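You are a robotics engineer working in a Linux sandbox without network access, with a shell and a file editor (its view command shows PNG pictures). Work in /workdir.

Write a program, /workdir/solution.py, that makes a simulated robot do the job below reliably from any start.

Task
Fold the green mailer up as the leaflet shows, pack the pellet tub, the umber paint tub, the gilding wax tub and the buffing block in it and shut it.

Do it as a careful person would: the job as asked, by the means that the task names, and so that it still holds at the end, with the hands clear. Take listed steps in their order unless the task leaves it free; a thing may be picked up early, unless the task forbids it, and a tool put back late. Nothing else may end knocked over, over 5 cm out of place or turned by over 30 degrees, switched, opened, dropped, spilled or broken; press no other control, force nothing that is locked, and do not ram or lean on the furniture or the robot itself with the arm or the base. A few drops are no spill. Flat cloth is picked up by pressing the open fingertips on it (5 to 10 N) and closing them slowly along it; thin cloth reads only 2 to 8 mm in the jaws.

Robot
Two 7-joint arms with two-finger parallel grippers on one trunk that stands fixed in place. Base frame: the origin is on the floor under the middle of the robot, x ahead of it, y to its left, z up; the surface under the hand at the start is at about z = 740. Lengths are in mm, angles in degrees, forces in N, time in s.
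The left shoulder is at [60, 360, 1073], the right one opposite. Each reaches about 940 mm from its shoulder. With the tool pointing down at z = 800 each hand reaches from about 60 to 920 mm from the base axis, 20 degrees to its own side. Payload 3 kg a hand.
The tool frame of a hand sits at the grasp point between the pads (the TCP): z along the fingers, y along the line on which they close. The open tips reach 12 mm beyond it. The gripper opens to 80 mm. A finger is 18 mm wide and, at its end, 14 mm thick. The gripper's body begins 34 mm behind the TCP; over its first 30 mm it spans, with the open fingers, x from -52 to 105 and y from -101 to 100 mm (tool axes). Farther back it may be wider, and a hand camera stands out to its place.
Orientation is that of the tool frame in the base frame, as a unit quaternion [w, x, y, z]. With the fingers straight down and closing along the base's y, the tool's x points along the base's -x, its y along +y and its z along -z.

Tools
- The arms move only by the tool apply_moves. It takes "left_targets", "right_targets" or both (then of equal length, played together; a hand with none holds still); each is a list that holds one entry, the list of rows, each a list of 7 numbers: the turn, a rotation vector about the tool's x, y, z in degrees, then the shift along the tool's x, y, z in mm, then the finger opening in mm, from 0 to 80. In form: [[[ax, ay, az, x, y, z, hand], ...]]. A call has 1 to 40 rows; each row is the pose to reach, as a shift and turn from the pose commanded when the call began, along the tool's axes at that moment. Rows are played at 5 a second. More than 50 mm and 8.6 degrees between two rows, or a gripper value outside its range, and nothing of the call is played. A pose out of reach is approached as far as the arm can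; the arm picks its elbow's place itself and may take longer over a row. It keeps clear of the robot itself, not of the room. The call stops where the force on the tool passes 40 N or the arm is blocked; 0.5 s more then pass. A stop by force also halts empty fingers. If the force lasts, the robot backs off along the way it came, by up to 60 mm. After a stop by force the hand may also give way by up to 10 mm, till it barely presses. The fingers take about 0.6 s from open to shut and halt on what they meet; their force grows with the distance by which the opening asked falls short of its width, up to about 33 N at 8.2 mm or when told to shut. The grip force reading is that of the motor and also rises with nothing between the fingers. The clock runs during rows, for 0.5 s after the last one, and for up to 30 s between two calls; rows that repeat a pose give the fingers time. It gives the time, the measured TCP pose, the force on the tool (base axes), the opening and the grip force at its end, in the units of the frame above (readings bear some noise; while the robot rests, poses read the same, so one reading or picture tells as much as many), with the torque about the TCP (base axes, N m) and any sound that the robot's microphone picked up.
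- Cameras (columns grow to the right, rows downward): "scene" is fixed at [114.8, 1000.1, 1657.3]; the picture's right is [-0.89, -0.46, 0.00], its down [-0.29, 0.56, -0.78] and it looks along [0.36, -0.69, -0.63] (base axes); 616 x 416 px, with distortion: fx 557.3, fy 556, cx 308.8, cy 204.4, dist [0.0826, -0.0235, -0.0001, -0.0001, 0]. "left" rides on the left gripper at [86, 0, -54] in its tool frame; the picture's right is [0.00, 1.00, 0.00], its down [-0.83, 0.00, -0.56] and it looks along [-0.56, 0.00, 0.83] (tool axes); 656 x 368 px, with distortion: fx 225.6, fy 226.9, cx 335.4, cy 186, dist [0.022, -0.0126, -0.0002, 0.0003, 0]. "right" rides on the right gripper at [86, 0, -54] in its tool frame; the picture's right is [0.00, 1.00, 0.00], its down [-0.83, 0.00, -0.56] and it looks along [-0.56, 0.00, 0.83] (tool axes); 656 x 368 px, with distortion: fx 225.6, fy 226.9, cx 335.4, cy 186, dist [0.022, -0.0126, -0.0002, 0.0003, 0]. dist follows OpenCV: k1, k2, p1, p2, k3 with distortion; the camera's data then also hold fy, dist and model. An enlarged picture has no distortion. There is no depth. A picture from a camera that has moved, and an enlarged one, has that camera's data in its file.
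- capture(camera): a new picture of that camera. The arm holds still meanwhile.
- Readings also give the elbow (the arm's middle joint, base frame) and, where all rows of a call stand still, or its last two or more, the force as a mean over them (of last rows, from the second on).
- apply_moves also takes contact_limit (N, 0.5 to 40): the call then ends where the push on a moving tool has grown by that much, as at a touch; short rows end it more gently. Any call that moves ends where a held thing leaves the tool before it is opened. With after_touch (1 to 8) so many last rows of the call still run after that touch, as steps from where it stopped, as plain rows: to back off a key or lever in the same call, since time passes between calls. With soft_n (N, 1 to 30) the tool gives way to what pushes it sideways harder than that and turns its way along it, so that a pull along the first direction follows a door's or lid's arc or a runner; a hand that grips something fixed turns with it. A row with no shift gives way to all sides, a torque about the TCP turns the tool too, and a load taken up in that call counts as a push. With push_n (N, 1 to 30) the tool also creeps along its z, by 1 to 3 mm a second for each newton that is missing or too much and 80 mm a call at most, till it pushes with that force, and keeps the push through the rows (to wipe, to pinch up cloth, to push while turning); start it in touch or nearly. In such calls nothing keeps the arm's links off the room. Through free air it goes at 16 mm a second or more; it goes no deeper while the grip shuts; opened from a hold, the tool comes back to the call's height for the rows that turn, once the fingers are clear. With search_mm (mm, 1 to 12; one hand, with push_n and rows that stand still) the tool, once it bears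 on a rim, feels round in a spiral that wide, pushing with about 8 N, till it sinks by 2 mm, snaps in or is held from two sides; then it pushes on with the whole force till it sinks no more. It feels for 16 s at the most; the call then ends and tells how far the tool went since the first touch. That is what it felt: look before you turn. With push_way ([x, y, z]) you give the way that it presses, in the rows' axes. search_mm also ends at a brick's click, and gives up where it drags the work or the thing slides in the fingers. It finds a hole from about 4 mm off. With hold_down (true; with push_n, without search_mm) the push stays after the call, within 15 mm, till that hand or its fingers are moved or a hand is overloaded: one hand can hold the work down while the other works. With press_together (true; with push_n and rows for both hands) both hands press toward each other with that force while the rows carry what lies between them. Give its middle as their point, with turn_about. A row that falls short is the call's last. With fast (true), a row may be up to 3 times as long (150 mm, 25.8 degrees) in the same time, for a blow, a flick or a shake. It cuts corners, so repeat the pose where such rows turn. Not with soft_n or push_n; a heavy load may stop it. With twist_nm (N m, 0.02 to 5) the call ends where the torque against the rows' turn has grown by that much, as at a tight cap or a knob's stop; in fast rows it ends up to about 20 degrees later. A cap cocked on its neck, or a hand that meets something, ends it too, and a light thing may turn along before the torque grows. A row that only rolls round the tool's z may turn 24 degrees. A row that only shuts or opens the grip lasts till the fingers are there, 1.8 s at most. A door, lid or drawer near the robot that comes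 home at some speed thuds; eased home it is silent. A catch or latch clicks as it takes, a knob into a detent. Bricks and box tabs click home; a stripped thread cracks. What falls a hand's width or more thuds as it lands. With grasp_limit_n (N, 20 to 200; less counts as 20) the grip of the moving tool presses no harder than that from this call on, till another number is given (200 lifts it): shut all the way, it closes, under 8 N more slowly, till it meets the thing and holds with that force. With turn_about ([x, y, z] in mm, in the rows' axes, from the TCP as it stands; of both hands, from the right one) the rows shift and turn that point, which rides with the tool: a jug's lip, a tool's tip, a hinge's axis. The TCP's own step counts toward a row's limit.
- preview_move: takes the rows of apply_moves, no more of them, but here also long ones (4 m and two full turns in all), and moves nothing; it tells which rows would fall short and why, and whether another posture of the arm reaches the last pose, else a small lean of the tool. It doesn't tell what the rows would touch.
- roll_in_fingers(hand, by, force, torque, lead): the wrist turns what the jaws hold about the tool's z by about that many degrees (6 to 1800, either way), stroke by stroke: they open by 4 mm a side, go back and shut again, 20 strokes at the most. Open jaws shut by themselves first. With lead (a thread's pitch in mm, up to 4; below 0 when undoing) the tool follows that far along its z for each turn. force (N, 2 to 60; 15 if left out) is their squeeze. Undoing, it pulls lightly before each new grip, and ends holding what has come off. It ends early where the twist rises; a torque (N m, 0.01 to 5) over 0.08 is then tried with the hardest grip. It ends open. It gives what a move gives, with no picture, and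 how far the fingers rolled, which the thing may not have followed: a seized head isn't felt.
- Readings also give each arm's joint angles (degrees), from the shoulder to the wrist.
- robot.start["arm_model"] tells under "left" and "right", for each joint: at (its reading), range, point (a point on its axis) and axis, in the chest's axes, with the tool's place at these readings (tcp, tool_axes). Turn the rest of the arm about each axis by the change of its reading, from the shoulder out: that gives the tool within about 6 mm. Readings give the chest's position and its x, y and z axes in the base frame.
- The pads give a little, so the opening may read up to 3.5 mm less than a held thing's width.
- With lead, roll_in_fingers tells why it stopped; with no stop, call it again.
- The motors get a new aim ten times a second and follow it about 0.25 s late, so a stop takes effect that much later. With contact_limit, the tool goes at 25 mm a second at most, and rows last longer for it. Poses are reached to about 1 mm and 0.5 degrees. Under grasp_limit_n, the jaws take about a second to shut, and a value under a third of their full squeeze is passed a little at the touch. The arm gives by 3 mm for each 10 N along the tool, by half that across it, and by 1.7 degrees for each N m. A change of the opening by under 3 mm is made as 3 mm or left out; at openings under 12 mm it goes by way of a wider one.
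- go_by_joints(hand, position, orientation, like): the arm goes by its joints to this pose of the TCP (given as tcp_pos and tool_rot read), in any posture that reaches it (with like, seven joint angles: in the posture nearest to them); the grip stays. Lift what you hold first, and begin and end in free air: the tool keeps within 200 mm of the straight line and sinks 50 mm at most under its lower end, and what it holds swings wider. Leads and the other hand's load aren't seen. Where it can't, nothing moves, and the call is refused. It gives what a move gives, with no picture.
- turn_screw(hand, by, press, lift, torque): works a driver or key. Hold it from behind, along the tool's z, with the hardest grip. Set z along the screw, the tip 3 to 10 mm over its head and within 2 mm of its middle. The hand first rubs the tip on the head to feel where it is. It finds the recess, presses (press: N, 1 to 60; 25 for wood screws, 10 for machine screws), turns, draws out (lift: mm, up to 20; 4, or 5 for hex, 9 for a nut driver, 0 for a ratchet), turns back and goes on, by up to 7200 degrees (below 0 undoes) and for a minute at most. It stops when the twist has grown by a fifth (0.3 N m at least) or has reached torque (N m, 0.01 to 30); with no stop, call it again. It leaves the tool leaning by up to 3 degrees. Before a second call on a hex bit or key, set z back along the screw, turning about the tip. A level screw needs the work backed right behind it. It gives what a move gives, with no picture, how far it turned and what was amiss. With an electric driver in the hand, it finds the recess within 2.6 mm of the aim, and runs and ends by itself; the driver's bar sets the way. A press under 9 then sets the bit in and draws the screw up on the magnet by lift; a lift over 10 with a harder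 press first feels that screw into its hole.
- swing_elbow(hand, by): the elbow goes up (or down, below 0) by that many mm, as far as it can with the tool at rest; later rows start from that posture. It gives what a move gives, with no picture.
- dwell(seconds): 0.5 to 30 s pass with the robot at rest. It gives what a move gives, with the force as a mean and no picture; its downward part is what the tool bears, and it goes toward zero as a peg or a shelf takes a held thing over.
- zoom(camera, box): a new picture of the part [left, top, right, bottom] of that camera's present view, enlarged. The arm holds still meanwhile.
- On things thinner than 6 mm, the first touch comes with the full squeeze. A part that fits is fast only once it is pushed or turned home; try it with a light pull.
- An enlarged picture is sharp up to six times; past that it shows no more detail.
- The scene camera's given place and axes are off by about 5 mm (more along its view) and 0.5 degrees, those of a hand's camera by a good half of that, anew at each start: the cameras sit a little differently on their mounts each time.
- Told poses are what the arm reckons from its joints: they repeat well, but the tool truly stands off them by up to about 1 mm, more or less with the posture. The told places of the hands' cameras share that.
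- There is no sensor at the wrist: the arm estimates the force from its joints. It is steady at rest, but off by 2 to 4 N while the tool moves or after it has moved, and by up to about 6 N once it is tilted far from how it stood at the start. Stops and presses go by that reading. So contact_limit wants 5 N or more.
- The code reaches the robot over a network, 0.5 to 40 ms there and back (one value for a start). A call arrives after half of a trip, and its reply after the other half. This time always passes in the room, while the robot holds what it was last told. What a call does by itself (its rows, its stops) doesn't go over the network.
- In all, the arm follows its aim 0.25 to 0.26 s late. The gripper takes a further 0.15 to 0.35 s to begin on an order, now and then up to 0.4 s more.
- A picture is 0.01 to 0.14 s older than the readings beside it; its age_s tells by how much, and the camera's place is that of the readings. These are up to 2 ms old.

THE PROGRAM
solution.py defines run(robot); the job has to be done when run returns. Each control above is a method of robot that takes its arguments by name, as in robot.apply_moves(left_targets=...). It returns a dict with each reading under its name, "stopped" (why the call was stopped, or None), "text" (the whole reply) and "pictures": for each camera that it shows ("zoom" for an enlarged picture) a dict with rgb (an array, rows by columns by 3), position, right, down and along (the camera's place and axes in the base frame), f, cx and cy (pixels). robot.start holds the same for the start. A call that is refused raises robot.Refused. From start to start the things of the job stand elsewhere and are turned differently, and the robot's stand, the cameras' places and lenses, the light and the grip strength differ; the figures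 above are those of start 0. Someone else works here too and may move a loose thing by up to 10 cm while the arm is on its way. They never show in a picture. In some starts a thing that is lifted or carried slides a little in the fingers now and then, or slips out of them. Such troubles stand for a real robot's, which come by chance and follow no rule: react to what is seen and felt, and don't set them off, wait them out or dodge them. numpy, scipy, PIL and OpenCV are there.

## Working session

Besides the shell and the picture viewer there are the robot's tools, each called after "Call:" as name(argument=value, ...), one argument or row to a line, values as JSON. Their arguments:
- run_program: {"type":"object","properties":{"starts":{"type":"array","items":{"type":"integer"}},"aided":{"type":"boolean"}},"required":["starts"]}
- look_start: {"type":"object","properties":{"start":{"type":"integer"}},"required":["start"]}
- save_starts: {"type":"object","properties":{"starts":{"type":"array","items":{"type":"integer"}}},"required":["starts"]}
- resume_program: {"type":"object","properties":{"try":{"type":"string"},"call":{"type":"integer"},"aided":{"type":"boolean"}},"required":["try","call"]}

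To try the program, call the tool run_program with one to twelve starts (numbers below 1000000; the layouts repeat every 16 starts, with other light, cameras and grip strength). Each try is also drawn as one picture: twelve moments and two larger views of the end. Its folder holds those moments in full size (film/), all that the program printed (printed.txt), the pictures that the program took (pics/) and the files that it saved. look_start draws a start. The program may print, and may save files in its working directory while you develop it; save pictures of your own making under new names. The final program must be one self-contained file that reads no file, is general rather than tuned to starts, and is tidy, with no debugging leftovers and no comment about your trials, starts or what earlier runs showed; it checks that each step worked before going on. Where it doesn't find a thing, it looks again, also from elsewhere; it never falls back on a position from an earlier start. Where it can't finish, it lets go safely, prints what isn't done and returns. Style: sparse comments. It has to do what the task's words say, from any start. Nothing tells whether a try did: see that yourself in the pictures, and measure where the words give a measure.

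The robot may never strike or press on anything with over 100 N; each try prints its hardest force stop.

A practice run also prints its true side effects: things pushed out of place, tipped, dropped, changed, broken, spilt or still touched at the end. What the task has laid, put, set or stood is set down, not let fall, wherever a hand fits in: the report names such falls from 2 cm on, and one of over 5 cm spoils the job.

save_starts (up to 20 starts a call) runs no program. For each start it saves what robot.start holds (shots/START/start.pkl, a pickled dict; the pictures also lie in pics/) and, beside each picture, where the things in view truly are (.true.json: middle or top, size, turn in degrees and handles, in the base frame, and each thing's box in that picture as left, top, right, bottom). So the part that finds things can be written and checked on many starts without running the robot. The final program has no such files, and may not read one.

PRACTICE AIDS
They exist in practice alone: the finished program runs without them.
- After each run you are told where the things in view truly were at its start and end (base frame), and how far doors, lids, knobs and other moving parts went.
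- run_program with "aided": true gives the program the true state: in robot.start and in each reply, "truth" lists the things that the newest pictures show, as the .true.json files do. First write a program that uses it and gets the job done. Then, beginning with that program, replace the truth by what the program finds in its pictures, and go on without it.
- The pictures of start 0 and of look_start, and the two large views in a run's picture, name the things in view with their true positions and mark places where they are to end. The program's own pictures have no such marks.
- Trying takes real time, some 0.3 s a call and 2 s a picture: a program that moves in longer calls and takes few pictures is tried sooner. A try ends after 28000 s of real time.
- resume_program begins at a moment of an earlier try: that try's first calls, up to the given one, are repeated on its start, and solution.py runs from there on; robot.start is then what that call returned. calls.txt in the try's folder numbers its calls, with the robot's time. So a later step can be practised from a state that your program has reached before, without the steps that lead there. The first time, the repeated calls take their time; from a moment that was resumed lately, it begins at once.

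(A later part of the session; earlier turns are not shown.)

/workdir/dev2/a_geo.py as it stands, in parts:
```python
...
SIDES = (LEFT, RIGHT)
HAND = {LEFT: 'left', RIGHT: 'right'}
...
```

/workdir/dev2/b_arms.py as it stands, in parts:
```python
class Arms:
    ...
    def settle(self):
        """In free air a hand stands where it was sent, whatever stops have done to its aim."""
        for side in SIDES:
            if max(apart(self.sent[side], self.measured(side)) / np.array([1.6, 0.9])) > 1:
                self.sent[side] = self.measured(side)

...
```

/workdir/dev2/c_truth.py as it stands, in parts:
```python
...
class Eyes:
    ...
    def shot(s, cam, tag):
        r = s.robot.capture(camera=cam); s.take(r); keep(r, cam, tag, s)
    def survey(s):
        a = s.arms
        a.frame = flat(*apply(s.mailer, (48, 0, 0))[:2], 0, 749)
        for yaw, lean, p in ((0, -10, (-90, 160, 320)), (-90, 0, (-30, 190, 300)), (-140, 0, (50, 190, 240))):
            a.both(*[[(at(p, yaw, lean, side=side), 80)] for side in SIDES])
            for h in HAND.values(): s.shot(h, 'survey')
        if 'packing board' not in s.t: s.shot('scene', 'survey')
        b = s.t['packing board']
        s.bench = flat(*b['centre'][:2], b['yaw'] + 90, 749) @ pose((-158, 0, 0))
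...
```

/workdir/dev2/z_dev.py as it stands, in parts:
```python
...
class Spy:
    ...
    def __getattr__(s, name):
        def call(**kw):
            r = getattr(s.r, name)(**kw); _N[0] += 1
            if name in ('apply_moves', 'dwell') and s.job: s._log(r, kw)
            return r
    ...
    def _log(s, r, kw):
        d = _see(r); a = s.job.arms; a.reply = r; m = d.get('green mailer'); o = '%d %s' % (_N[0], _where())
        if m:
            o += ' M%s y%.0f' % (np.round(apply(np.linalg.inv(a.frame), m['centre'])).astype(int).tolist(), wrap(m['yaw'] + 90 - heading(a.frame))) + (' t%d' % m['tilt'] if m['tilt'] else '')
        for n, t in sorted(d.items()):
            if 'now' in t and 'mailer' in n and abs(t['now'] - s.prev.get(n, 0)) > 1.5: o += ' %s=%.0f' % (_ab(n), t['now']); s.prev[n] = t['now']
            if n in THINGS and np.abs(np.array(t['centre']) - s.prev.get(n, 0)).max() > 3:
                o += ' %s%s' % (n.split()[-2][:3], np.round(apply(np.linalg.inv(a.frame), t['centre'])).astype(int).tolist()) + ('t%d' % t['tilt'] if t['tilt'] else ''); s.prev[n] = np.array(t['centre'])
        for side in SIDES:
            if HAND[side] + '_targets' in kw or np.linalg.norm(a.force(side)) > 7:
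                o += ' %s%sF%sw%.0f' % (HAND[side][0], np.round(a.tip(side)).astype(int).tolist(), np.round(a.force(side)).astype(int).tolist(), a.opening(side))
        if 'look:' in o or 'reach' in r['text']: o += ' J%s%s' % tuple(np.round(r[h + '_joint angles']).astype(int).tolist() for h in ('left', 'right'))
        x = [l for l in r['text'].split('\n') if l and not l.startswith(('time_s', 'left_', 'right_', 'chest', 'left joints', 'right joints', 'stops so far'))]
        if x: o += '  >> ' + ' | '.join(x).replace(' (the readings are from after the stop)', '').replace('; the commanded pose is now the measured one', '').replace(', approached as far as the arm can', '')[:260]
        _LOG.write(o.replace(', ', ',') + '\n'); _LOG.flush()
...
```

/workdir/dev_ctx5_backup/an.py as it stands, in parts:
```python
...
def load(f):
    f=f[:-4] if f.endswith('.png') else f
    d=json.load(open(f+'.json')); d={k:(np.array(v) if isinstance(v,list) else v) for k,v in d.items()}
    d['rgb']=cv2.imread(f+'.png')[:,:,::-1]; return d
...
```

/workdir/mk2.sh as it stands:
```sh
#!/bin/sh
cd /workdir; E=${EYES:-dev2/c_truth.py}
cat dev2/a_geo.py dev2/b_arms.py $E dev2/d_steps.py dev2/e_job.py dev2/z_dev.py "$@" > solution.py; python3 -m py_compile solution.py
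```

Call:
run_program(
  starts=[5,13,15],
  aided=true,
)

```text
start 5: the program ran to its end; ended at 642 s after 288 calls; force stops 1, the hardest at 40 N; side effects: none; picture: runs/069_start5/film.png
truly, at the start (base frame, mm): green mailer middle [683.0, -24.0, 750.0], turned 37.0 degrees; pellet tub middle [664.0, 293.0, 764.0], turned -177.0 degrees; green mailer inside top [681.0, -20.0, 752.0], turned 37.0 degrees; umber paint tub middle [743.0, -279.0, 762.0], turned -91.0 degrees; gilding wax tub middle [693.0, -345.0, 756.0], turned 87.0 degrees; buffing block middle [565.0, -351.0, 756.0], turned 172.0 degrees; green mailer tuck flap middle [528.0, 182.0, 750.0], turned to -0.0 degrees (shut 90.0, open 0.0); green mailer lid middle [578.0, 116.0, 750.0], turned to 0.0 degrees (shut 90.0, open 0.0); green mailer right lid wing middle [664.0, 182.0, 750.0], turned to 0.0 degrees (shut 90.0, open 0.0); dial thermometer middle [738.0, -505.0, 801.0], turned -90.0 degrees; green mailer back wall middle [630.0, 47.0, 750.0], turned to -0.0 degrees (shut 90.0, open 0.0); green mailer left lid wing middle [491.0, 51.0, 750.0], turned to 0.0 degrees (shut 90.0, open 0.0); green mailer right back ear middle [727.0, 118.0, 750.0], turned to 0.0 degrees (shut 90.0, open 0.0); green mailer left front ear middle [639.0, -166.0, 750.0], turned to -0.0 degrees (shut 90.0, open 0.0); packing board middle [687.0, 20.0, 744.0], turned -89.0 degrees; green mailer left inner wall middle [530.0, -139.0, 750.0], turned to -0.0 degrees (shut 90.0, open 0.0)
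truly, at the end (base frame, mm): green mailer right wall top middle [538.0, -79.0, 809.0], turned to 82.7 degrees (shut 90.0, open 0.0); green mailer left wall top middle [531.0, 112.0, 809.0], turned to 84.3 degrees (shut 90.0, open 0.0); green mailer right lid wing middle [538.0, -68.0, 785.0], turned to 95.0 degrees (shut 90.0, open 0.0); green mailer left lid wing middle [531.0, 101.0, 785.0], turned to 95.6 degrees (shut 90.0, open 0.0); green mailer right outer wall middle [538.0, -82.0, 780.0], turned to 89.6 degrees (shut 90.0, open 0.0); green mailer left outer wall middle [531.0, 115.0, 780.0], turned to 89.5 degrees (shut 90.0, open 0.0); green mailer right inner wall middle [538.0, -75.0, 781.0], turned to 96.6 degrees (shut 90.0, open 0.0); green mailer left inner wall middle [531.0, 108.0, 781.0], turned to 94.9 degrees (shut 90.0, open 0.0); green mailer lid middle [535.0, 17.0, 806.0], turned to 91.1 degrees (shut 90.0, open 0.0); green mailer front wall middle [475.0, 14.0, 779.0], turned to 89.3 degrees (shut 90.0, open 0.0); green mailer tuck flap middle [478.0, 14.0, 778.0], turned to 88.5 degrees (shut 90.0, open 0.0); green mailer back wall middle [593.0, 19.0, 780.0], turned to 91.1 degrees (shut 90.0, open 0.0); packing board middle [687.0, 20.0, 744.0], turned -89.0 degrees
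truly, parts that move: green mailer tuck flap turns from 90 (shut) to 0 (open) degrees: -0 at the start, -0.1 to 115 on the way, 88.5 at the end; green mailer lid turns from 90 (shut) to 0 (open) degrees: 0 at the start, -4.4 to 91.1 on the way, 91.1 at the end; green mailer right lid wing turns from 90 (shut) to 0 (open) degrees: 0 at the start, 0 to 161.9 on the way, 95 at the end; green mailer back wall turns from 90 (shut) to 0 (open) degrees: -0 at the start, -0.4 to 91.3 on the way, 91.1 at the end; green mailer left lid wing turns from 90 (shut) to 0 (open) degrees: 0 at the start, 0 to 163 on the way, 95.6 at the end; green mailer right back ear turns from 90 (shut) to 0 (open) degrees: 0 at the start, -2.6 to 136.3 on the way, 89.5 at the end; green mailer left front ear turns from 90 (shut) to 0 (open) degrees: -0 at the start, -0 to 139.4 on the way, 89.5 at the end; green mailer left inner wall turns from 90 (shut) to 0 (open) degrees: -0 at the start, -0 to 106.1 on the way, 94.9 at the end
height 0.4
height 0.0
DONE

start 13: the program ran to its end; ended at 760 s after 370 calls; force stops 1, the hardest at 40 N; side effects: none; picture: runs/069_start13/film.png
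truly, at the start (base frame, mm): green mailer middle [548.0, 7.0, 750.0], turned 20.0 degrees; pellet tub middle [591.0, 383.0, 764.0], turned 50.0 degrees; green mailer inside top [547.0, 11.0, 752.0], turned 20.0 degrees; umber paint tub middle [357.0, -172.0, 762.0], turned -117.0 degrees; gilding wax tub middle [475.0, -308.0, 757.0], turned -176.0 degrees; buffing block middle [575.0, -260.0, 760.0], turned 99.0 degrees; green mailer back wall middle [518.0, 90.0, 750.0], turned to -0.0 degrees (shut 90.0, open 0.0); green mailer lid middle [488.0, 171.0, 750.0], turned to -0.0 degrees (shut 90.0, open 0.0); green mailer right lid wing middle [589.0, 209.0, 750.0], turned to 0.0 degrees (shut 90.0, open 0.0); packing board middle [548.0, 51.0, 744.0], turned -90.0 degrees; green mailer right back ear middle [632.0, 130.0, 750.0], turned to 0.0 degrees (shut 90.0, open 0.0); green mailer tuck flap middle [460.0, 248.0, 750.0], turned to -0.0 degrees (shut 90.0, open 0.0); green mailer left lid wing middle [386.0, 135.0, 750.0], turned to 0.0 degrees (shut 90.0, open 0.0); green mailer left back ear middle [405.0, 47.0, 750.0], turned to 0.0 degrees (shut 90.0, open 0.0); green mailer right outer wall middle [668.0, 51.0, 750.0], turned to 0.0 degrees (shut 90.0, open 0.0); green mailer right wall top middle [698.0, 62.0, 750.0], turned to -0.0 degrees (shut 90.0, open 0.0)
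truly, at the end (base frame, mm): green mailer right wall top middle [529.0, -43.0, 809.0], turned to 80.3 degrees (shut 90.0, open 0.0); green mailer left wall top middle [532.0, 148.0, 809.0], turned to 90.3 degrees (shut 90.0, open 0.0); green mailer left lid wing middle [532.0, 138.0, 785.0], turned to 93.6 degrees (shut 90.0, open 0.0); green mailer right lid wing middle [529.0, -32.0, 785.0], turned to 96.2 degrees (shut 90.0, open 0.0); green mailer left outer wall middle [533.0, 151.0, 780.0], turned to 89.5 degrees (shut 90.0, open 0.0); green mailer right outer wall middle [529.0, -46.0, 780.0], turned to 89.6 degrees (shut 90.0, open 0.0); green mailer right inner wall middle [529.0, -39.0, 781.0], turned to 98.9 degrees (shut 90.0, open 0.0); green mailer left inner wall middle [532.0, 144.0, 780.0], turned to 89.0 degrees (shut 90.0, open 0.0); green mailer lid middle [531.0, 53.0, 806.0], turned to 91.1 degrees (shut 90.0, open 0.0); green mailer front wall middle [471.0, 54.0, 779.0], turned to 89.3 degrees (shut 90.0, open 0.0); green mailer tuck flap middle [474.0, 54.0, 778.0], turned to 88.4 degrees (shut 90.0, open 0.0); green mailer back wall middle [589.0, 51.0, 780.0], turned to 91.2 degrees (shut 90.0, open 0.0); packing board middle [548.0, 51.0, 744.0], turned -90.0 degrees
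truly, parts that move: green mailer back wall turns from 90 (shut) to 0 (open) degrees: -0 at the start, -0.2 to 91.3 on the way, 91.2 at the end; green mailer lid turns from 90 (shut) to 0 (open) degrees: -0 at the start, -4.6 to 91.1 on the way, 91.1 at the end; green mailer right lid wing turns from 90 (shut) to 0 (open) degrees: 0 at the start, 0 to 163.6 on the way, 96.2 at the end; green mailer right back ear turns from 90 (shut) to 0 (open) degrees: 0 at the start, -0.6 to 136 on the way, 89.5 at the end; green mailer tuck flap turns from 90 (shut) to 0 (open) degrees: -0 at the start, -1 to 114.4 on the way, 88.4 at the end; green mailer left lid wing turns from 90 (shut) to 0 (open) degrees: 0 at the start, -0.1 to 159.7 on the way, 93.6 at the end; green mailer left back ear turns from 90 (shut) to 0 (open) degrees: 0 at the start, -0.6 to 140.1 on the way, 89.5 at the end; green mailer right outer wall turns from 90 (shut) to 0 (open) degrees: 0 at the start, 0 to 90.4 on the way, 89.6 at the end
height 0.3
height 0.3
folding the tuck flap: the right hand cannot get there
DONE

start 15: the program crashed; ended at 7 s after 10 calls; force stops 0; side effects: none; picture: runs/069_start15/film.png
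truly, at the start (base frame, mm): green mailer middle [477.0, 193.0, 750.0], turned -93.0 degrees; pellet tub middle [622.0, 440.0, 764.0], turned 27.0 degrees; green mailer inside top [481.0, 193.0, 752.0], turned -93.0 degrees; umber paint tub middle [434.0, -73.0, 762.0], turned -119.0 degrees; gilding wax tub middle [652.0, -19.0, 760.0], turned 100.0 degrees; buffing block middle [575.0, -89.0, 760.0], turned 89.0 degrees; green mailer left inner wall middle [488.0, 384.0, 750.0], turned to -0.0 degrees (shut 90.0, open 0.0); green mailer left wall top middle [486.0, 353.0, 750.0], turned to -0.0 degrees (shut 90.0, open 0.0); green mailer left outer wall middle [484.0, 320.0, 750.0], turned to 0.0 degrees (shut 90.0, open 0.0); green mailer left back ear middle [571.0, 309.0, 750.0], turned to 0.0 degrees (shut 90.0, open 0.0); green mailer left front ear middle [397.0, 319.0, 750.0], turned to -0.0 degrees (shut 90.0, open 0.0); green mailer left lid wing middle [659.0, 292.0, 750.0], turned to 0.0 degrees (shut 90.0, open 0.0); green mailer right inner wall middle [467.0, 2.0, 750.0], turned to -0.0 degrees (shut 90.0, open 0.0); green mailer right wall top middle [469.0, 33.0, 750.0], turned to -0.0 degrees (shut 90.0, open 0.0); green mailer right back ear middle [557.0, 67.0, 750.0], turned to 0.0 degrees (shut 90.0, open 0.0); dial thermometer middle [638.0, -405.0, 801.0], turned -90.0 degrees
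truly, at the end (base frame, mm): green mailer middle [477.0, 193.0, 750.0], turned -93.0 degrees; pellet tub middle [622.0, 440.0, 764.0], turned 27.0 degrees; green mailer inside top [481.0, 193.0, 752.0], turned -93.0 degrees; umber paint tub middle [434.0, -73.0, 762.0], turned -119.0 degrees; gilding wax tub middle [652.0, -19.0, 760.0], turned 100.0 degrees; buffing block middle [575.0, -89.0, 760.0], turned 89.0 degrees; green mailer right back ear middle [557.0, 67.0, 750.0], turned to 0.0 degrees (shut 90.0, open 0.0); green mailer left back ear middle [571.0, 309.0, 750.0], turned to 0.0 degrees (shut 90.0, open 0.0); green mailer left inner wall middle [488.0, 384.0, 750.0], turned to -0.0 degrees (shut 90.0, open 0.0); green mailer left wall top middle [486.0, 353.0, 750.0], turned to -0.0 degrees (shut 90.0, open 0.0); green mailer right lid wing middle [647.0, 75.0, 750.0], turned to 0.0 degrees (shut 90.0, open 0.0); green mailer right inner wall middle [467.0, 2.0, 750.0], turned to -0.0 degrees (shut 90.0, open 0.0); green mailer left outer wall middle [484.0, 320.0, 750.0], turned to 0.0 degrees (shut 90.0, open 0.0); green mailer right wall top middle [469.0, 33.0, 750.0], turned to -0.0 degrees (shut 90.0, open 0.0); green mailer left lid wing middle [659.0, 292.0, 750.0], turned to 0.0 degrees (shut 90.0, open 0.0); green mailer right outer wall middle [470.0, 66.0, 750.0], turned to 0.0 degrees (shut 90.0, open 0.0)
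truly, parts that move: green mailer left inner wall turns from 90 (shut) to 0 (open) degrees: -0 at the start, -0 to -0 on the way, -0 at the end; green mailer left wall top turns from 90 (shut) to 0 (open) degrees: -0 at the start, -0 to -0 on the way, -0 at the end; green mailer left outer wall turns from 90 (shut) to 0 (open) degrees: 0 at the start, 0 to 0 on the way, 0 at the end; green mailer left back ear turns from 90 (shut) to 0 (open) degrees: 0 at the start, 0 to 0 on the way, 0 at the end; green mailer left front ear turns from 90 (shut) to 0 (open) degrees: -0 at the start, -0 to -0 on the way, -0 at the end; green mailer left lid wing turns from 90 (shut) to 0 (open) degrees: 0 at the start, 0 to 0 on the way, 0 at the end; green mailer right inner wall turns from 90 (shut) to 0 (open) degrees: -0 at the start, -0 to -0 on the way, -0 at the end; green mailer right wall top turns from 90 (shut) to 0 (open) degrees: -0 at the start, -0 to -0 on the way, -0 at the end
Traceback (most recent call last):
  File "solution.py", line 991, in run
    DEV(job) if 'DEV' in globals() else job.do()
                                        ~~~~~~^^
  File "solution.py", line 933, in do
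    self.lay_out()
    ~~~~~~~~~~~~^^
  File "solution.py", line 896, in lay_out
    self.eyes.survey()
    ~~~~~~~~~~~~~~~~^^
  File "solution.py", line 277, in survey
    b = s.t['packing board']
        ~~~^^^^^^^^^^^^^^^^^
KeyError: 'packing board'
```

```bash
cd /workdir; for r in 069_start5 069_start13; do echo == $r; grep -E "reach|passed|meet|block" runs/$r/log.txt | cut -c1-330; grep -E "look:" runs/$r/log.txt | sed -n '1p;3p;6p;10p;14p;18p' | sed 's/ l\[.*J/ J/' | cut -c1-200; done; grep -E "look:" runs/069_start13/log.txt | tail -4 | cut -c1-200
```

```text
== 069_start5
32 drag_blank:326 M[8,-29,1] y36 l[-20,146,0]F[0,2,3]w10 r[41,-202,0]F[0,1,0]w0  >> stopped in row 39 (left hand): the force on the tool passed its limit at 40 N
78 fold_ears:424 M[0,0,2] y0 LBE=76 l[29,161,35]F[4,1,2]w80 J[-109,-35,140,134,67,15,-31][64,27,-26,133,80,30,-124]  >> left hand out of reach: row 12 (row 12: the arm would meet the other arm; short by 4.0 mm and 2.0 degrees)
104 raise_side_wall:440 M[0,-19,62] y0 t38 RFE=85 ROW=38 l[-59,8,125]F[2,4,4]w3 r[-4,-189,6]F[-3,0,14]w0 J[4,23,40,122,-31,56,-24][60,36,-38,130,78,40,-44]  >> left hand out of reach: row 9 (row 9: the arm would meet the other arm; short by 11.0 mm and 4.0 degrees)
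14 look:708 M[153,-44,1] y126 J[19,-20,3,137,1,63,-68][20,-17,5,134,2,63,-67]
35 look:708 M[-2,0,1] y0 J[-26,-28,43,136,20,66,-84][77,-25,-47,133,-20,66,-50]
84 look:708 M[0,0,1] y0 J[-96,37,127,136,-30,71,-40][62,-20,-34,134,-12,64,-56]
150 look:708 M[1,2,1] y0 LFE=86 LWT=1 J[-101,33,131,136,-27,69,-42][104,-49,-65,130,-44,80,-33]
205 look:708 M[3,1,1] y-1 J[-8,-23,28,137,12,65,-73][114,-65,-66,128,-56,92,-25]
253 look:708 M[1,0,1] y0 J[22,-19,0,136,0,64,-66][118,-70,-65,127,-59,96,-22]
== 069_start13
96 raise_back_wall:394 M[-10,0,2] y5 BW=79 l[73,42,209]F[1,-1,-1]w80  >> the right wrist leant on something,up to 6 N | stopped in row 25 (right hand): the force on the tool passed its limit at 40 N
182 raise_side_wall:440 M[2,19,62] y0 t32 FW=85 LFE=72 LOW=24 LWT=8 l[-4,193,7]F[3,5,9]w0 r[-61,-15,123]F[-6,-11,10]w3 J[-116,-38,131,135,84,46,-51][162,-60,-103,113,-67,78,-5]  >> right hand out of reach: row 9 (row 9: the arm would meet the other arm; short by 13.0 mm and 4.0 degrees)
310 lower_lid:591 M[0,-1,1] y0 l[1,92,70]F[1,-1,14]w70 r[85,-1,249]F[0,-2,1]w60 J[-68,82,62,130,21,34,49][164,-68,-92,86,-71,88,42]  >> right hand out of reach: row 9 (row 9: joint 1 at its end (1 is at the shoulder); short by 3.0 mm and 6.0 degrees)
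311 lower_lid:591 M[0,-1,1] y0 l[1,92,70]F[1,-1,14]w70 r[86,-2,251]F[-1,-1,2]w60 J[-68,82,62,130,21,34,49][163,-68,-92,86,-70,88,44]  >> right hand out of reach: row 1 (row 1: joint 1 at its end (1 is at the shoulder); short by 2.0 mm and 5.0 degrees)
312 lower_lid:591 M[0,-1,1] y0 l[1,92,70]F[1,-1,14]w70 r[88,-3,250]F[-1,0,2]w60 J[-68,82,62,130,21,34,49][164,-68,-92,86,-70,88,45]  >> right hand out of reach: row 1 (row 1: joint 1 at its end (1 is at the shoulder); short by 2.0 mm and 5.0 degrees)
313 lower_lid:591 M[0,-1,1] y0 l[1,92,70]F[1,-1,14]w70 r[89,-3,251]F[0,0,2]w60 J[-68,82,62,130,21,34,49][164,-68,-93,85,-70,88,46]  >> right hand out of reach: row 1 (row 1: joint 1 at its end (1 is at the shoulder); short by 2.0 mm and 4.0 degrees)
314 lower_lid:591 M[0,-1,1] y0 l[1,92,70]F[1,-1,14]w70 r[89,-4,251]F[0,0,0]w60 J[-68,82,62,130,21,34,49][164,-68,-92,86,-70,88,47]  >> right hand out of reach: row 1 (row 1: joint 1 at its end (1 is at the shoulder); short by 2.0 mm and 3.0 degrees)
315 lower_lid:591 M[0,-1,1] y0 l[1,92,70]F[0,-1,14]w70 r[90,-4,251]F[0,-1,0]w60 J[-68,82,62,130,21,34,49][164,-70,-90,85,-72,90,48]  >> right hand out of reach: row 1 (row 1: joint 1 at its end (1 is at the shoulder); short by 5.0 mm and 7.0 degrees)
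316 lower_lid:591 M[0,-1,1] y0 l[1,92,70]F[0,-1,15]w70 r[90,-5,252]F[0,-1,0]w60 J[-68,82,62,130,21,34,49][164,-71,-90,85,-73,91,49]  >> right hand out of reach: row 1 (row 1: joint 1 at its end (1 is at the shoulder); short by 3.0 mm and 6.0 degrees)
317 lower_lid:591 M[0,-1,1] y0 l[1,92,70]F[0,-1,14]w70 r[91,-5,252]F[1,-1,0]w60 J[-68,82,62,130,21,34,49][164,-71,-90,85,-73,91,50]  >> right hand out of reach: row 1 (row 1: joint 1 at its end (1 is at the shoulder); short by 4.0 mm and 6.0 degrees)
318 lower_lid:591 M[0,-1,1] y0 l[1,92,70]F[0,-1,14]w70 r[91,-5,252]F[1,-1,0]w60 J[-68,82,62,130,21,34,49][164,-71,-90,85,-73,91,50]  >> right hand out of reach: row 1 (row 1: joint 1 at its end (1 is at the shoulder); short by 3.0 mm and 5.0 degrees)
319 lower_lid:591 M[0,-1,1] y0 l[1,92,70]F[0,-1,14]w70 r[92,-6,253]F[0,-1,0]w60 J[-68,82,62,130,21,34,49][164,-71,-90,85,-73,91,51]  >> right hand out of reach: row 1 (row 1: joint 1 at its end (1 is at the shoulder); short by 3.0 mm and 5.0 degrees)
320 lower_lid:591 M[0,-1,1] y0 l[1,92,70]F[0,0,14]w70 r[93,-7,254]F[-1,-2,2]w60 J[-68,82,62,130,21,34,49][164,-66,-94,85,-68,88,53]  >> right hand out of reach: row 1 (row 1: joint 1 at its end (1 is at the shoulder); short by 4.0 mm and 3.0 degrees)
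321 lower_lid:591 M[0,-1,1] y0 l[1,92,70]F[1,-1,13]w70 r[92,-6,254]F[-1,-3,2]w60 J[-68,82,62,130,21,34,49][164,-70,-90,84,-72,90,54]  >> right hand out of reach: row 1 (row 1: joint 1 at its end (1 is at the shoulder); short by 7.0 mm and 7.0 degrees)
322 lower_lid:591 M[0,-1,1] y0 l[1,92,70]F[1,0,12]w70 r[94,-7,254]F[-1,-2,2]w60 J[-68,82,62,130,21,34,49][164,-71,-89,84,-73,91,55]  >> right hand out of reach: row 1 (row 1: joint 1 at its end (1 is at the shoulder); short by 4.0 mm and 6.0 degrees)
323 lower_lid:591 M[0,-1,1] y0 l[1,92,70]F[1,0,12]w70 r[95,-8,254]F[-1,-2,3]w60 J[-68,82,62,130,21,34,49][164,-71,-89,84,-73,91,56]  >> right hand out of reach: row 1 (row 1: joint 1 at its end (1 is at the shoulder); short by 4.0 mm and 6.0 degrees)
324 lower_lid:591 M[0,-1,1] y0 l[1,92,70]F[1,0,12]w70 r[95,-9,255]F[-2,-2,2]w60 J[-68,82,62,130,21,34,49][164,-71,-89,84,-73,91,57]  >> right hand out of reach: row 1 (row 1: joint 1 at its end (1 is at the shoulder); short by 5.0 mm and 5.0 degrees)
325 lower_lid:591 M[0,-1,1] y0 l[1,92,70]F[1,0,12]w70 r[96,-9,255]F[-2,-2,2]w60 J[-68,82,62,130,21,34,49][164,-71,-90,84,-73,91,58]  >> right hand out of reach: row 1 (row 1: joint 1 at its end (1 is at the shoulder); short by 5.0 mm and 5.0 degrees)
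326 lower_lid:591 M[0,-1,1] y0 l[1,92,70]F[1,0,12]w70 r[98,-9,256]F[-2,-2,3]w60 J[-68,82,62,130,21,34,49][164,-71,-90,83,-72,91,59]  >> right hand out of reach: row 1 (row 1: joint 1 at its end (1 is at the shoulder); short by 5.0 mm and 5.0 degrees)
327 lower_lid:591 M[0,-1,1] y0 l[1,92,70]F[1,0,12]w70 r[98,-10,256]F[-2,-3,2]w60 J[-68,82,62,130,21,34,49][164,-71,-90,84,-72,91,60]  >> right hand out of reach: row 1 (row 1: joint 1 at its end (1 is at the shoulder); short by 5.0 mm and 4.0 degrees)
328 lower_lid:591 M[0,-1,1] y0 l[1,92,70]F[1,0,12]w70 r[99,-10,256]F[-1,-3,2]w60 J[-68,82,62,130,21,34,49][164,-70,-91,83,-71,90,60]  >> right hand out of reach: row 1 (row 1: joint 1 at its end (1 is at the shoulder); short by 5.0 mm and 4.0 degrees)
329 lower_lid:591 M[0,-1,1] y0 l[1,92,70]F[1,0,13]w70 r[98,-10,256]F[-1,-3,2]w60 J[-68,82,62,130,21,34,49][164,-70,-91,83,-71,90,60]  >> right hand out of reach: row 1 (row 1: joint 1 at its end (1 is at the shoulder); short by 5.0 mm and 4.0 degrees)
330 lower_lid:591 M[0,-1,1] y0 l[1,92,70]F[1,0,12]w70 r[98,-10,256]F[-1,-3,2]w60 J[-68,82,62,130,21,34,49][164,-70,-91,83,-71,90,60]  >> right hand out of reach: row 1 (row 1: joint 1 at its end (1 is at the shoulder); short by 5.0 mm and 4.0 degrees)
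331 lower_lid:591 M[0,-1,1] y0 l[1,92,70]F[1,0,13]w70 r[98,-10,256]F[-1,-3,2]w60 J[-68,82,62,130,21,34,49][164,-70,-91,83,-71,90,60]  >> right hand out of reach: row 1 (row 1: joint 1 at its end (1 is at the shoulder); short by 10.0 mm and 8.0 degrees)
332 back_out:232 M[0,-1,1] y0 l[1,92,70]F[1,0,13]w70 r[98,-10,256]F[-1,-3,2]w60 J[-68,82,62,130,21,34,49][164,-70,-91,83,-71,90,60]  >> right hand out of reach: row 1 (row 1: joint 1 at its end (1 is at the shoulder); short by 5.0 mm and 4.0 degrees)
333 back_out:232 M[0,-1,1] y0 l[1,92,70]F[0,0,13]w70 r[98,-10,256]F[-1,-3,2]w60 J[-68,82,62,130,21,34,49][164,-70,-91,83,-71,90,60]  >> right hand out of reach: row 1 (row 1: joint 1 at its end (1 is at the shoulder); short by 5.0 mm and 4.0 degrees)
334 back_out:232 M[0,-1,1] y0 l[1,92,70]F[1,0,13]w70 r[98,-10,256]F[0,-3,3]w60 J[-68,82,62,130,21,34,49][164,-71,-89,84,-72,91,61]  >> right hand out of reach: row 1 (row 1: joint 1 at its end (1 is at the shoulder); short by 5.0 mm and 3.0 degrees)
335 back_out:232 M[0,-1,1] y0 l[1,92,70]F[1,0,13]w70 r[98,-10,256]F[0,-3,2]w60 J[-68,82,62,130,21,34,49][164,-71,-89,84,-72,91,61]  >> right hand out of reach: row 1 (row 1: joint 1 at its end (1 is at the shoulder); short by 5.0 mm and 3.0 degrees)
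336 back_out:232 M[0,-1,1] y0 l[1,92,70]F[1,0,13]w70 r[98,-10,256]F[0,-3,2]w60 J[-68,82,62,130,21,34,49][164,-71,-89,84,-72,91,61]  >> right hand out of reach: row 1 (row 1: joint 1 at its end (1 is at the shoulder); short by 6.0 mm and 2.0 degrees)
337 back_out:232 M[0,-1,1] y0 l[1,92,70]F[1,0,13]w70 r[98,-10,256]F[0,-3,2]w60 J[-68,82,62,130,21,34,49][164,-71,-89,84,-72,91,61]  >> right hand out of reach: row 1 (row 1: joint 1 at its end (1 is at the shoulder); short by 6.0 mm and 2.0 degrees)
338 back_out:232 M[0,-1,1] y0 l[1,92,70]F[1,0,13]w70 r[98,-10,256]F[0,-3,2]w60 J[-68,82,62,130,21,34,49][164,-71,-89,84,-72,91,61]  >> right hand out of reach: row 1 (row 1: joint 1 at its end (1 is at the shoulder); short by 7.0 mm and 1.0 degrees)
339 back_out:232 M[0,-1,1] y0 l[1,92,70]F[1,0,13]w70 r[98,-10,256]F[0,-3,2]w60 J[-68,82,62,130,21,34,49][164,-71,-89,84,-72,91,61]  >> right hand out of reach: row 1 (row 1: joint 1 at its end (1 is at the shoulder); short by 7.0 mm and 1.0 degrees)
340 back_out:232 M[0,-1,1] y0 l[1,92,70]F[1,0,13]w70 r[98,-10,256]F[0,-3,2]w60 J[-68,82,62,130,21,34,49][164,-71,-89,84,-72,91,61]  >> right hand out of reach: row 1 (row 1: joint 1 at its end (1 is at the shoulder); short by 8.0 mm and 1.0 degrees)
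341 back_out:232 M[0,-1,1] y0 l[1,92,70]F[1,0,13]w70 r[98,-10,256]F[0,-3,2]w60 J[-68,82,62,130,21,34,49][164,-71,-89,84,-72,91,61]  >> right hand out of reach: row 1 (row 1: joint 1 at its end (1 is at the shoulder); short by 11.0 mm and 1.0 degrees)
50 look:708 M[158,-44,1] y110 J[35,-48,-8,157,-7,71,-58][21,-38,17,149,11,67,-59]
71 look:708 M[4,0,2] y0 J[-11,-56,30,156,25,77,-89][69,-40,-26,149,-17,68,-34]
113 look:708 M[135,-13,1] y-6 J[-112,60,149,157,-27,80,-28][105,-62,-52,145,-45,86,-17]
176 look:708 M[2,-2,1] y1 J[-37,-36,48,138,28,70,-95][117,-59,-66,128,-52,87,-20]
232 look:708 M[2,0,1] y0 J[-92,48,122,136,-40,78,-39][116,-57,-67,128,-50,86,-20]
286 look:708 M[0,-2,1] y0 J[-92,47,121,135,-40,78,-41][122,-68,-66,126,-58,94,-14]
296 look:708 M[1,1,1] y0 l[-60,180,330]F[1,2,0]w80 r[-60,-180,330]F[0,-2,1]w80 J[-92,47,121,135,-40,77,-41][122,-68,-66,126,-58,94,-15]
344 look:708 M[0,-1,1] y0 l[-59,181,329]F[0,0,0]w80 r[-59,-179,331]F[0,0,2]w80 J[-90,50,120,135,-43,79,-40][128,-79,-64,125,-66,105,-10]
354 look:708 M[0,0,1] y0 l[-60,181,330]F[0,0,0]w80 r[-59,-180,331]F[-2,-2,2]w80 J[-89,50,120,135,-42,79,-40][97,-30,-60,129,-28,70,-37]
368 look:708 M[1,0,1] y0 l[-60,181,329]F[1,2,0]w80 r[-60,-179,330]F[-2,-2,2]w80 J[-92,47,121,135,-41,77,-41][14,-15,15,131,4,63,-62]
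```

```bash
cd /workdir && python3 - <<'E'
def sub(f,a,b):
    s=open(f).read(); assert s.count(a)==1,(f,a,s.count(a)); open(f,'w').write(s.replace(a,b))
B='dev2/b_arms.py'
sub(B,'''        """In free air a hand stands where it was sent, whatever stops have done to its aim."""
        for side in SIDES:
            if max''','''        """In free air: brings the elbows back up and drops what stops have added to the aims."""
        for side in SIDES:
            place = self.goal[side][0]
            if abs(self.reply[HAND[side] + '_joint angles'][2]) > 25:
                x, y, z, w = Rotation.from_matrix(place[:3, :3]).as_quat().tolist()
                swing = -side * np.degrees(np.arctan2(place[1, 3] - 360 * side, place[0, 3] - 60))
                try:
                    self.reply = self.robot.go_by_joints(
                        hand=HAND[side], position=place[:3, 3].tolist(), orientation=[w, x, y, z],
                        like=[float(swing), -20, 0, 135, 0, 65, float(swing) - 90])
                    self.sent[side] = place
                except self.robot.Refused as refusal:
                    print(refusal)
            if max''')
sub('dev2/z_dev.py',"('apply_moves', 'dwell')","('apply_moves', 'dwell', 'go_by_joints')")
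sub('dev2/z_dev.py',"if 'look:' in o or","if 'look:' in o or 'settle' in o or")
sub('dev2/c_truth.py',"""        if 'packing board' not in s.t: s.shot('scene', 'survey')
        b = s.t['packing board']""","""        b = s.t.get('packing board', dict(centre=s.mailer[:3, 3] + (91, 0, 0), yaw=-90))""")
E
./mk2.sh
```

```text
(no output)
```

Call:
run_program(
  starts=[15,4,12],
  aided=true,
)

```text
start 15: the program ran to its end; ended at 663 s after 313 calls; force stops 0; side effects: none; picture: runs/070_start15/film.png
truly, at the start (base frame, mm): green mailer middle [477.0, 193.0, 750.0], turned -93.0 degrees; pellet tub middle [622.0, 440.0, 764.0], turned 27.0 degrees; green mailer inside top [481.0, 193.0, 752.0], turned -93.0 degrees; umber paint tub middle [434.0, -73.0, 762.0], turned -119.0 degrees; gilding wax tub middle [652.0, -19.0, 760.0], turned 100.0 degrees; buffing block middle [575.0, -89.0, 760.0], turned 89.0 degrees; green mailer left inner wall middle [488.0, 384.0, 750.0], turned to -0.0 degrees (shut 90.0, open 0.0); green mailer left wall top middle [486.0, 353.0, 750.0], turned to -0.0 degrees (shut 90.0, open 0.0); green mailer left outer wall middle [484.0, 320.0, 750.0], turned to 0.0 degrees (shut 90.0, open 0.0); green mailer left back ear middle [571.0, 309.0, 750.0], turned to 0.0 degrees (shut 90.0, open 0.0); green mailer left front ear middle [397.0, 319.0, 750.0], turned to -0.0 degrees (shut 90.0, open 0.0); green mailer left lid wing middle [659.0, 292.0, 750.0], turned to 0.0 degrees (shut 90.0, open 0.0); green mailer right inner wall middle [467.0, 2.0, 750.0], turned to -0.0 degrees (shut 90.0, open 0.0); green mailer right wall top middle [469.0, 33.0, 750.0], turned to -0.0 degrees (shut 90.0, open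 0.0); green mailer right back ear middle [557.0, 67.0, 750.0], turned to 0.0 degrees (shut 90.0, open 0.0); dial thermometer middle [638.0, -405.0, 801.0], turned -90.0 degrees
truly, at the end (base frame, mm): green mailer right wall top middle [525.0, 5.0, 809.0], turned to 80.6 degrees (shut 90.0, open 0.0); green mailer left wall top middle [521.0, 195.0, 808.0], turned to 91.6 degrees (shut 90.0, open 0.0); green mailer left lid wing middle [522.0, 185.0, 785.0], turned to 94.4 degrees (shut 90.0, open 0.0); green mailer right lid wing middle [525.0, 15.0, 785.0], turned to 96.2 degrees (shut 90.0, open 0.0); green mailer left outer wall middle [521.0, 199.0, 780.0], turned to 89.5 degrees (shut 90.0, open 0.0); green mailer right outer wall middle [525.0, 2.0, 780.0], turned to 89.6 degrees (shut 90.0, open 0.0); green mailer right inner wall middle [525.0, 9.0, 781.0], turned to 98.6 degrees (shut 90.0, open 0.0); green mailer left inner wall middle [521.0, 191.0, 780.0], turned to 87.7 degrees (shut 90.0, open 0.0); green mailer lid middle [524.0, 100.0, 806.0], turned to 91.2 degrees (shut 90.0, open 0.0); green mailer front wall middle [464.0, 99.0, 779.0], turned to 89.3 degrees (shut 90.0, open 0.0); green mailer tuck flap middle [467.0, 99.0, 779.0], turned to 88.4 degrees (shut 90.0, open 0.0); green mailer back wall middle [581.0, 101.0, 780.0], turned to 91.0 degrees (shut 90.0, open 0.0); packing board middle [585.0, 142.0, 744.0], turned -90.0 degrees; dial thermometer middle [638.0, -405.0, 801.0], turned -90.0 degrees
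truly, parts that move: green mailer left inner wall turns from 90 (shut) to 0 (open) degrees: -0 at the start, -0 to 108.9 on the way, 87.7 at the end; green mailer left wall top turns from 90 (shut) to 0 (open) degrees: -0 at the start, -0 to 99.2 on the way, 91.6 at the end; green mailer left outer wall turns from 90 (shut) to 0 (open) degrees: 0 at the start, -0.3 to 90.4 on the way, 89.5 at the end; green mailer left back ear turns from 90 (shut) to 0 (open) degrees: 0 at the start, -1.2 to 136.9 on the way, 89.5 at the end; green mailer left front ear turns from 90 (shut) to 0 (open) degrees: -0 at the start, -0 to 142.3 on the way, 89.5 at the end; green mailer left lid wing turns from 90 (shut) to 0 (open) degrees: 0 at the start, -0.8 to 160.7 on the way, 94.4 at the end; green mailer right inner wall turns from 90 (shut) to 0 (open) degrees: -0 at the start, -0 to 102.4 on the way, 98.6 at the end; green mailer right wall top turns from 90 (shut) to 0 (open) degrees: -0 at the start, -0.2 to 99 on the way, 80.6 at the end
height 0.4
DONE

start 4: the program ran to its end; ended at 646 s after 300 calls; force stops 0; side effects: none; picture: runs/070_start4/film.png
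truly, at the start (base frame, mm): green mailer middle [530.0, 54.0, 750.0], turned -85.0 degrees; pellet tub middle [661.0, 312.0, 764.0], turned -17.0 degrees; green mailer inside top [534.0, 54.0, 752.0], turned -85.0 degrees; umber paint tub middle [527.0, -209.0, 762.0], turned -76.0 degrees; gilding wax tub middle [552.0, -366.0, 751.0], turned -49.0 degrees; buffing block middle [725.0, -234.0, 760.0], turned 176.0 degrees; green mailer left lid wing middle [696.0, 176.0, 750.0], turned to 0.0 degrees (shut 90.0, open 0.0); green mailer left back ear middle [607.0, 181.0, 750.0], turned to 0.0 degrees (shut 90.0, open 0.0); green mailer left wall top middle [517.0, 213.0, 750.0], turned to -0.0 degrees (shut 90.0, open 0.0); green mailer left outer wall middle [520.0, 181.0, 750.0], turned to 0.0 degrees (shut 90.0, open 0.0); green mailer left inner wall middle [515.0, 245.0, 750.0], turned to -0.0 degrees (shut 90.0, open 0.0); green mailer lid middle [704.0, 68.0, 750.0], turned to -0.0 degrees (shut 90.0, open 0.0); packing board middle [641.0, 73.0, 744.0], turned -90.0 degrees; green mailer back wall middle [618.0, 61.0, 750.0], turned to -0.0 degrees (shut 90.0, open 0.0); green mailer right inner wall middle [546.0, -137.0, 750.0], turned to -0.0 degrees (shut 90.0, open 0.0); green mailer tuck flap middle [787.0, 75.0, 750.0], turned to -0.0 degrees (shut 90.0, open 0.0)
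truly, at the end (base frame, mm): green mailer right wall top middle [539.0, -20.0, 809.0], turned to 81.0 degrees (shut 90.0, open 0.0); green mailer left wall top middle [536.0, 170.0, 809.0], turned to 83.0 degrees (shut 90.0, open 0.0); green mailer right lid wing middle [539.0, -10.0, 785.0], turned to 94.8 degrees (shut 90.0, open 0.0); green mailer left lid wing middle [537.0, 160.0, 785.0], turned to 94.9 degrees (shut 90.0, open 0.0); green mailer right outer wall middle [539.0, -24.0, 780.0], turned to 89.6 degrees (shut 90.0, open 0.0); green mailer left outer wall middle [536.0, 173.0, 780.0], turned to 89.6 degrees (shut 90.0, open 0.0); green mailer right inner wall middle [539.0, -17.0, 781.0], turned to 98.2 degrees (shut 90.0, open 0.0); green mailer left inner wall middle [536.0, 166.0, 781.0], turned to 96.2 degrees (shut 90.0, open 0.0); green mailer lid middle [538.0, 75.0, 806.0], turned to 91.3 degrees (shut 90.0, open 0.0); green mailer front wall middle [478.0, 74.0, 779.0], turned to 89.4 degrees (shut 90.0, open 0.0); green mailer back wall middle [596.0, 76.0, 780.0], turned to 91.0 degrees (shut 90.0, open 0.0); packing board middle [642.0, 73.0, 744.0], turned -90.0 degrees
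truly, parts that move: green mailer left lid wing turns from 90 (shut) to 0 (open) degrees: 0 at the start, 0 to 161.4 on the way, 94.9 at the end; green mailer left back ear turns from 90 (shut) to 0 (open) degrees: 0 at the start, -1.3 to 136.5 on the way, 89.5 at the end; green mailer left wall top turns from 90 (shut) to 0 (open) degrees: -0 at the start, -0 to 99.2 on the way, 83 at the end; green mailer left outer wall turns from 90 (shut) to 0 (open) degrees: 0 at the start, -0.1 to 90.4 on the way, 89.6 at the end; green mailer left inner wall turns from 90 (shut) to 0 (open) degrees: -0 at the start, -0 to 105.6 on the way, 96.2 at the end; green mailer lid turns from 90 (shut) to 0 (open) degrees: -0 at the start, -4.1 to 91.3 on the way, 91.3 at the end; green mailer back wall turns from 90 (shut) to 0 (open) degrees: -0 at the start, -0.4 to 91.3 on the way, 91 at the end; green mailer right inner wall turns from 90 (shut) to 0 (open) degrees: -0 at the start, -0 to 107.5 on the way, 98.2 at the end
height 0.3
DONE

start 12: the program ran to its end; ended at 111 s after 63 calls; force stops 10, the hardest at 44 N; side effects: none; picture: runs/070_start12/film.png
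truly, at the start (base frame, mm): green mailer middle [618.0, 157.0, 750.0], turned -70.0 degrees; pellet tub middle [680.0, 459.0, 764.0], turned -163.0 degrees; green mailer inside top [622.0, 159.0, 752.0], turned -70.0 degrees; umber paint tub middle [536.0, -227.0, 753.0], turned -175.0 degrees; gilding wax tub middle [739.0, -98.0, 760.0], turned -108.0 degrees; buffing block middle [718.0, -163.0, 760.0], turned -170.0 degrees; dial thermometer middle [738.0, -355.0, 801.0], turned -90.0 degrees; filling funnel middle [738.0, -450.0, 808.0], turned -90.0 degrees; green mailer left front ear middle [495.0, 242.0, 750.0], turned to -0.0 degrees (shut 90.0, open 0.0); green mailer left wall top middle [564.0, 308.0, 750.0], turned to -0.0 degrees (shut 90.0, open 0.0); green mailer left inner wall middle [553.0, 338.0, 750.0], turned to -0.0 degrees (shut 90.0, open 0.0); green mailer left outer wall middle [575.0, 277.0, 750.0], turned to 0.0 degrees (shut 90.0, open 0.0); green mailer right inner wall middle [683.0, -23.0, 750.0], turned to -0.0 degrees (shut 90.0, open 0.0); green mailer front wall middle [535.0, 127.0, 750.0], turned to 0.0 degrees (shut 90.0, open 0.0); green mailer right wall top middle [672.0, 7.0, 750.0], turned to -0.0 degrees (shut 90.0, open 0.0); green mailer right front ear middle [577.0, 14.0, 750.0], turned to -0.0 degrees (shut 90.0, open 0.0)
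truly, at the end (base frame, mm): green mailer middle [552.0, 157.0, 750.0], turned -89.0 degrees; pellet tub middle [680.0, 459.0, 764.0], turned -163.0 degrees; green mailer inside top [556.0, 157.0, 752.0], turned -89.0 degrees; umber paint tub middle [536.0, -227.0, 753.0], turned -175.0 degrees; gilding wax tub middle [739.0, -98.0, 760.0], turned -108.0 degrees; buffing block middle [718.0, -163.0, 760.0], turned -170.0 degrees; green mailer right inner wall middle [554.0, -35.0, 751.0], turned to 0.0 degrees (shut 90.0, open 0.0); green mailer left inner wall middle [550.0, 349.0, 751.0], turned to 0.0 degrees (shut 90.0, open 0.0); green mailer right wall top middle [554.0, -3.0, 751.0], turned to 0.0 degrees (shut 90.0, open 0.0); green mailer left front ear middle [464.0, 277.0, 750.0], turned to 0.0 degrees (shut 90.0, open 0.0); green mailer left wall top middle [551.0, 317.0, 750.0], turned to 0.0 degrees (shut 90.0, open 0.0); green mailer right front ear middle [467.0, 35.0, 751.0], turned to 0.1 degrees (shut 90.0, open 0.0); green mailer right outer wall middle [554.0, 30.0, 750.0], turned to 0.0 degrees (shut 90.0, open 0.0); green mailer left outer wall middle [551.0, 285.0, 750.0], turned to 0.0 degrees (shut 90.0, open 0.0); green mailer right back ear middle [640.0, 37.0, 751.0], turned to 0.0 degrees (shut 90.0, open 0.0); green mailer left back ear middle [638.0, 279.0, 751.0], turned to 0.0 degrees (shut 90.0, open 0.0)
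truly, parts that move: green mailer left front ear turns from 90 (shut) to 0 (open) degrees: -0 at the start, -0 to -0 on the way, 0 at the end; green mailer left wall top turns from 90 (shut) to 0 (open) degrees: -0 at the start, -0 to -0 on the way, 0 at the end; green mailer left inner wall turns from 90 (shut) to 0 (open) degrees: -0 at the start, -0 to -0 on the way, 0 at the end; green mailer left outer wall turns from 90 (shut) to 0 (open) degrees: 0 at the start, 0 to 0 on the way, 0 at the end; green mailer right inner wall turns from 90 (shut) to 0 (open) degrees: -0 at the start, -0 to -0 on the way, 0 at the end; green mailer front wall turns from 90 (shut) to 0 (open) degrees: 0 at the start, 0 to 0 on the way, 0 at the end; green mailer right wall top turns from 90 (shut) to 0 (open) degrees: -0 at the start, -0 to -0 on the way, 0 at the end; green mailer right front ear turns from 90 (shut) to 0 (open) degrees: -0 at the start, -0 to 0.1 on the way, 0.1 at the end
height 0.1
raising the front wall: stopped in row 5 (right hand): the force on the tool passed its limit at 40 N (the readings are from after the stop); the commanded pose is now the measured one
raising the front wall: stopped in row 9 (right hand): the force on the tool passed its limit at 43 N (the readings are from after the stop); the commanded pose is now the measured one
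raising the front wall: stopped in row 8 (right hand): the force on the tool passed its limit at 44 N (the readings are from after the stop); the commanded pose is now the measured one
Not done: raising the front wall at call 63
```

```bash
cd /workdir; grep -h settle runs/070_start15/log.txt | cut -c1-200 | head -5; cat > dev2/dat.py <<'E'
import pickle,numpy as np,cv2,glob
def data(r):
    D=pickle.load(open(glob.glob(f'/workdir/runs/{r}*')[0]+'/data.pkl','rb'))
    for d in D: d['pic']=dict(d['pic'],rgb=cv2.imdecode(d['pic']['rgb'],1))
    return D
def sheet(ims,cols,out,s=1):
    ims=[cv2.resize(i,None,fx=s,fy=s,interpolation=cv2.INTER_AREA if s<1 else cv2.INTER_CUBIC) for i in ims]
    h,w=max(i.shape[0] for i in ims),max(i.shape[1] for i in ims)
    ims=[cv2.copyMakeBorder(i,0,h-i.shape[0],0,w-i.shape[1],0) for i in ims]
    ims+=[np.zeros_like(ims[0])]*(-len(ims)%cols)
    cv2.imwrite('/workdir/pics/'+out,np.vstack([np.hstack(ims[k:k+cols]) for k in range(0,len(ims),cols)])[:,:,::-1])
E
python3 -c "
import sys; sys.path.insert(0,'dev2')
from dat import *
D=data('070_start12'); sheet([d['pic']['rgb'] for d in D[:8]],2,'m1.png')
"
```

```text
49 settle:139 M[0,0,1] y0 J[17,-51,-17,157,-13,74,-80][48,-14,4,131,1,63,-39]
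186 settle:139 M[0,0,1] y0 J[-2,-28,0,143,0,65,-90][68,-1,-26,117,-1,64,-48]
203 settle:139 M[4,1,1] y-1 J[2,-28,-3,143,-1,65,-89][68,-2,-25,117,-1,64,-48]
265 settle:139 M[-1,0,1] y0 J[8,-25,3,141,1,64,-79][43,-10,-8,127,-1,63,-56]
295 settle:139 M[0,1,1] y0 J[38,-27,-24,141,-12,65,-68][44,-10,-9,127,-2,63,-55]
```

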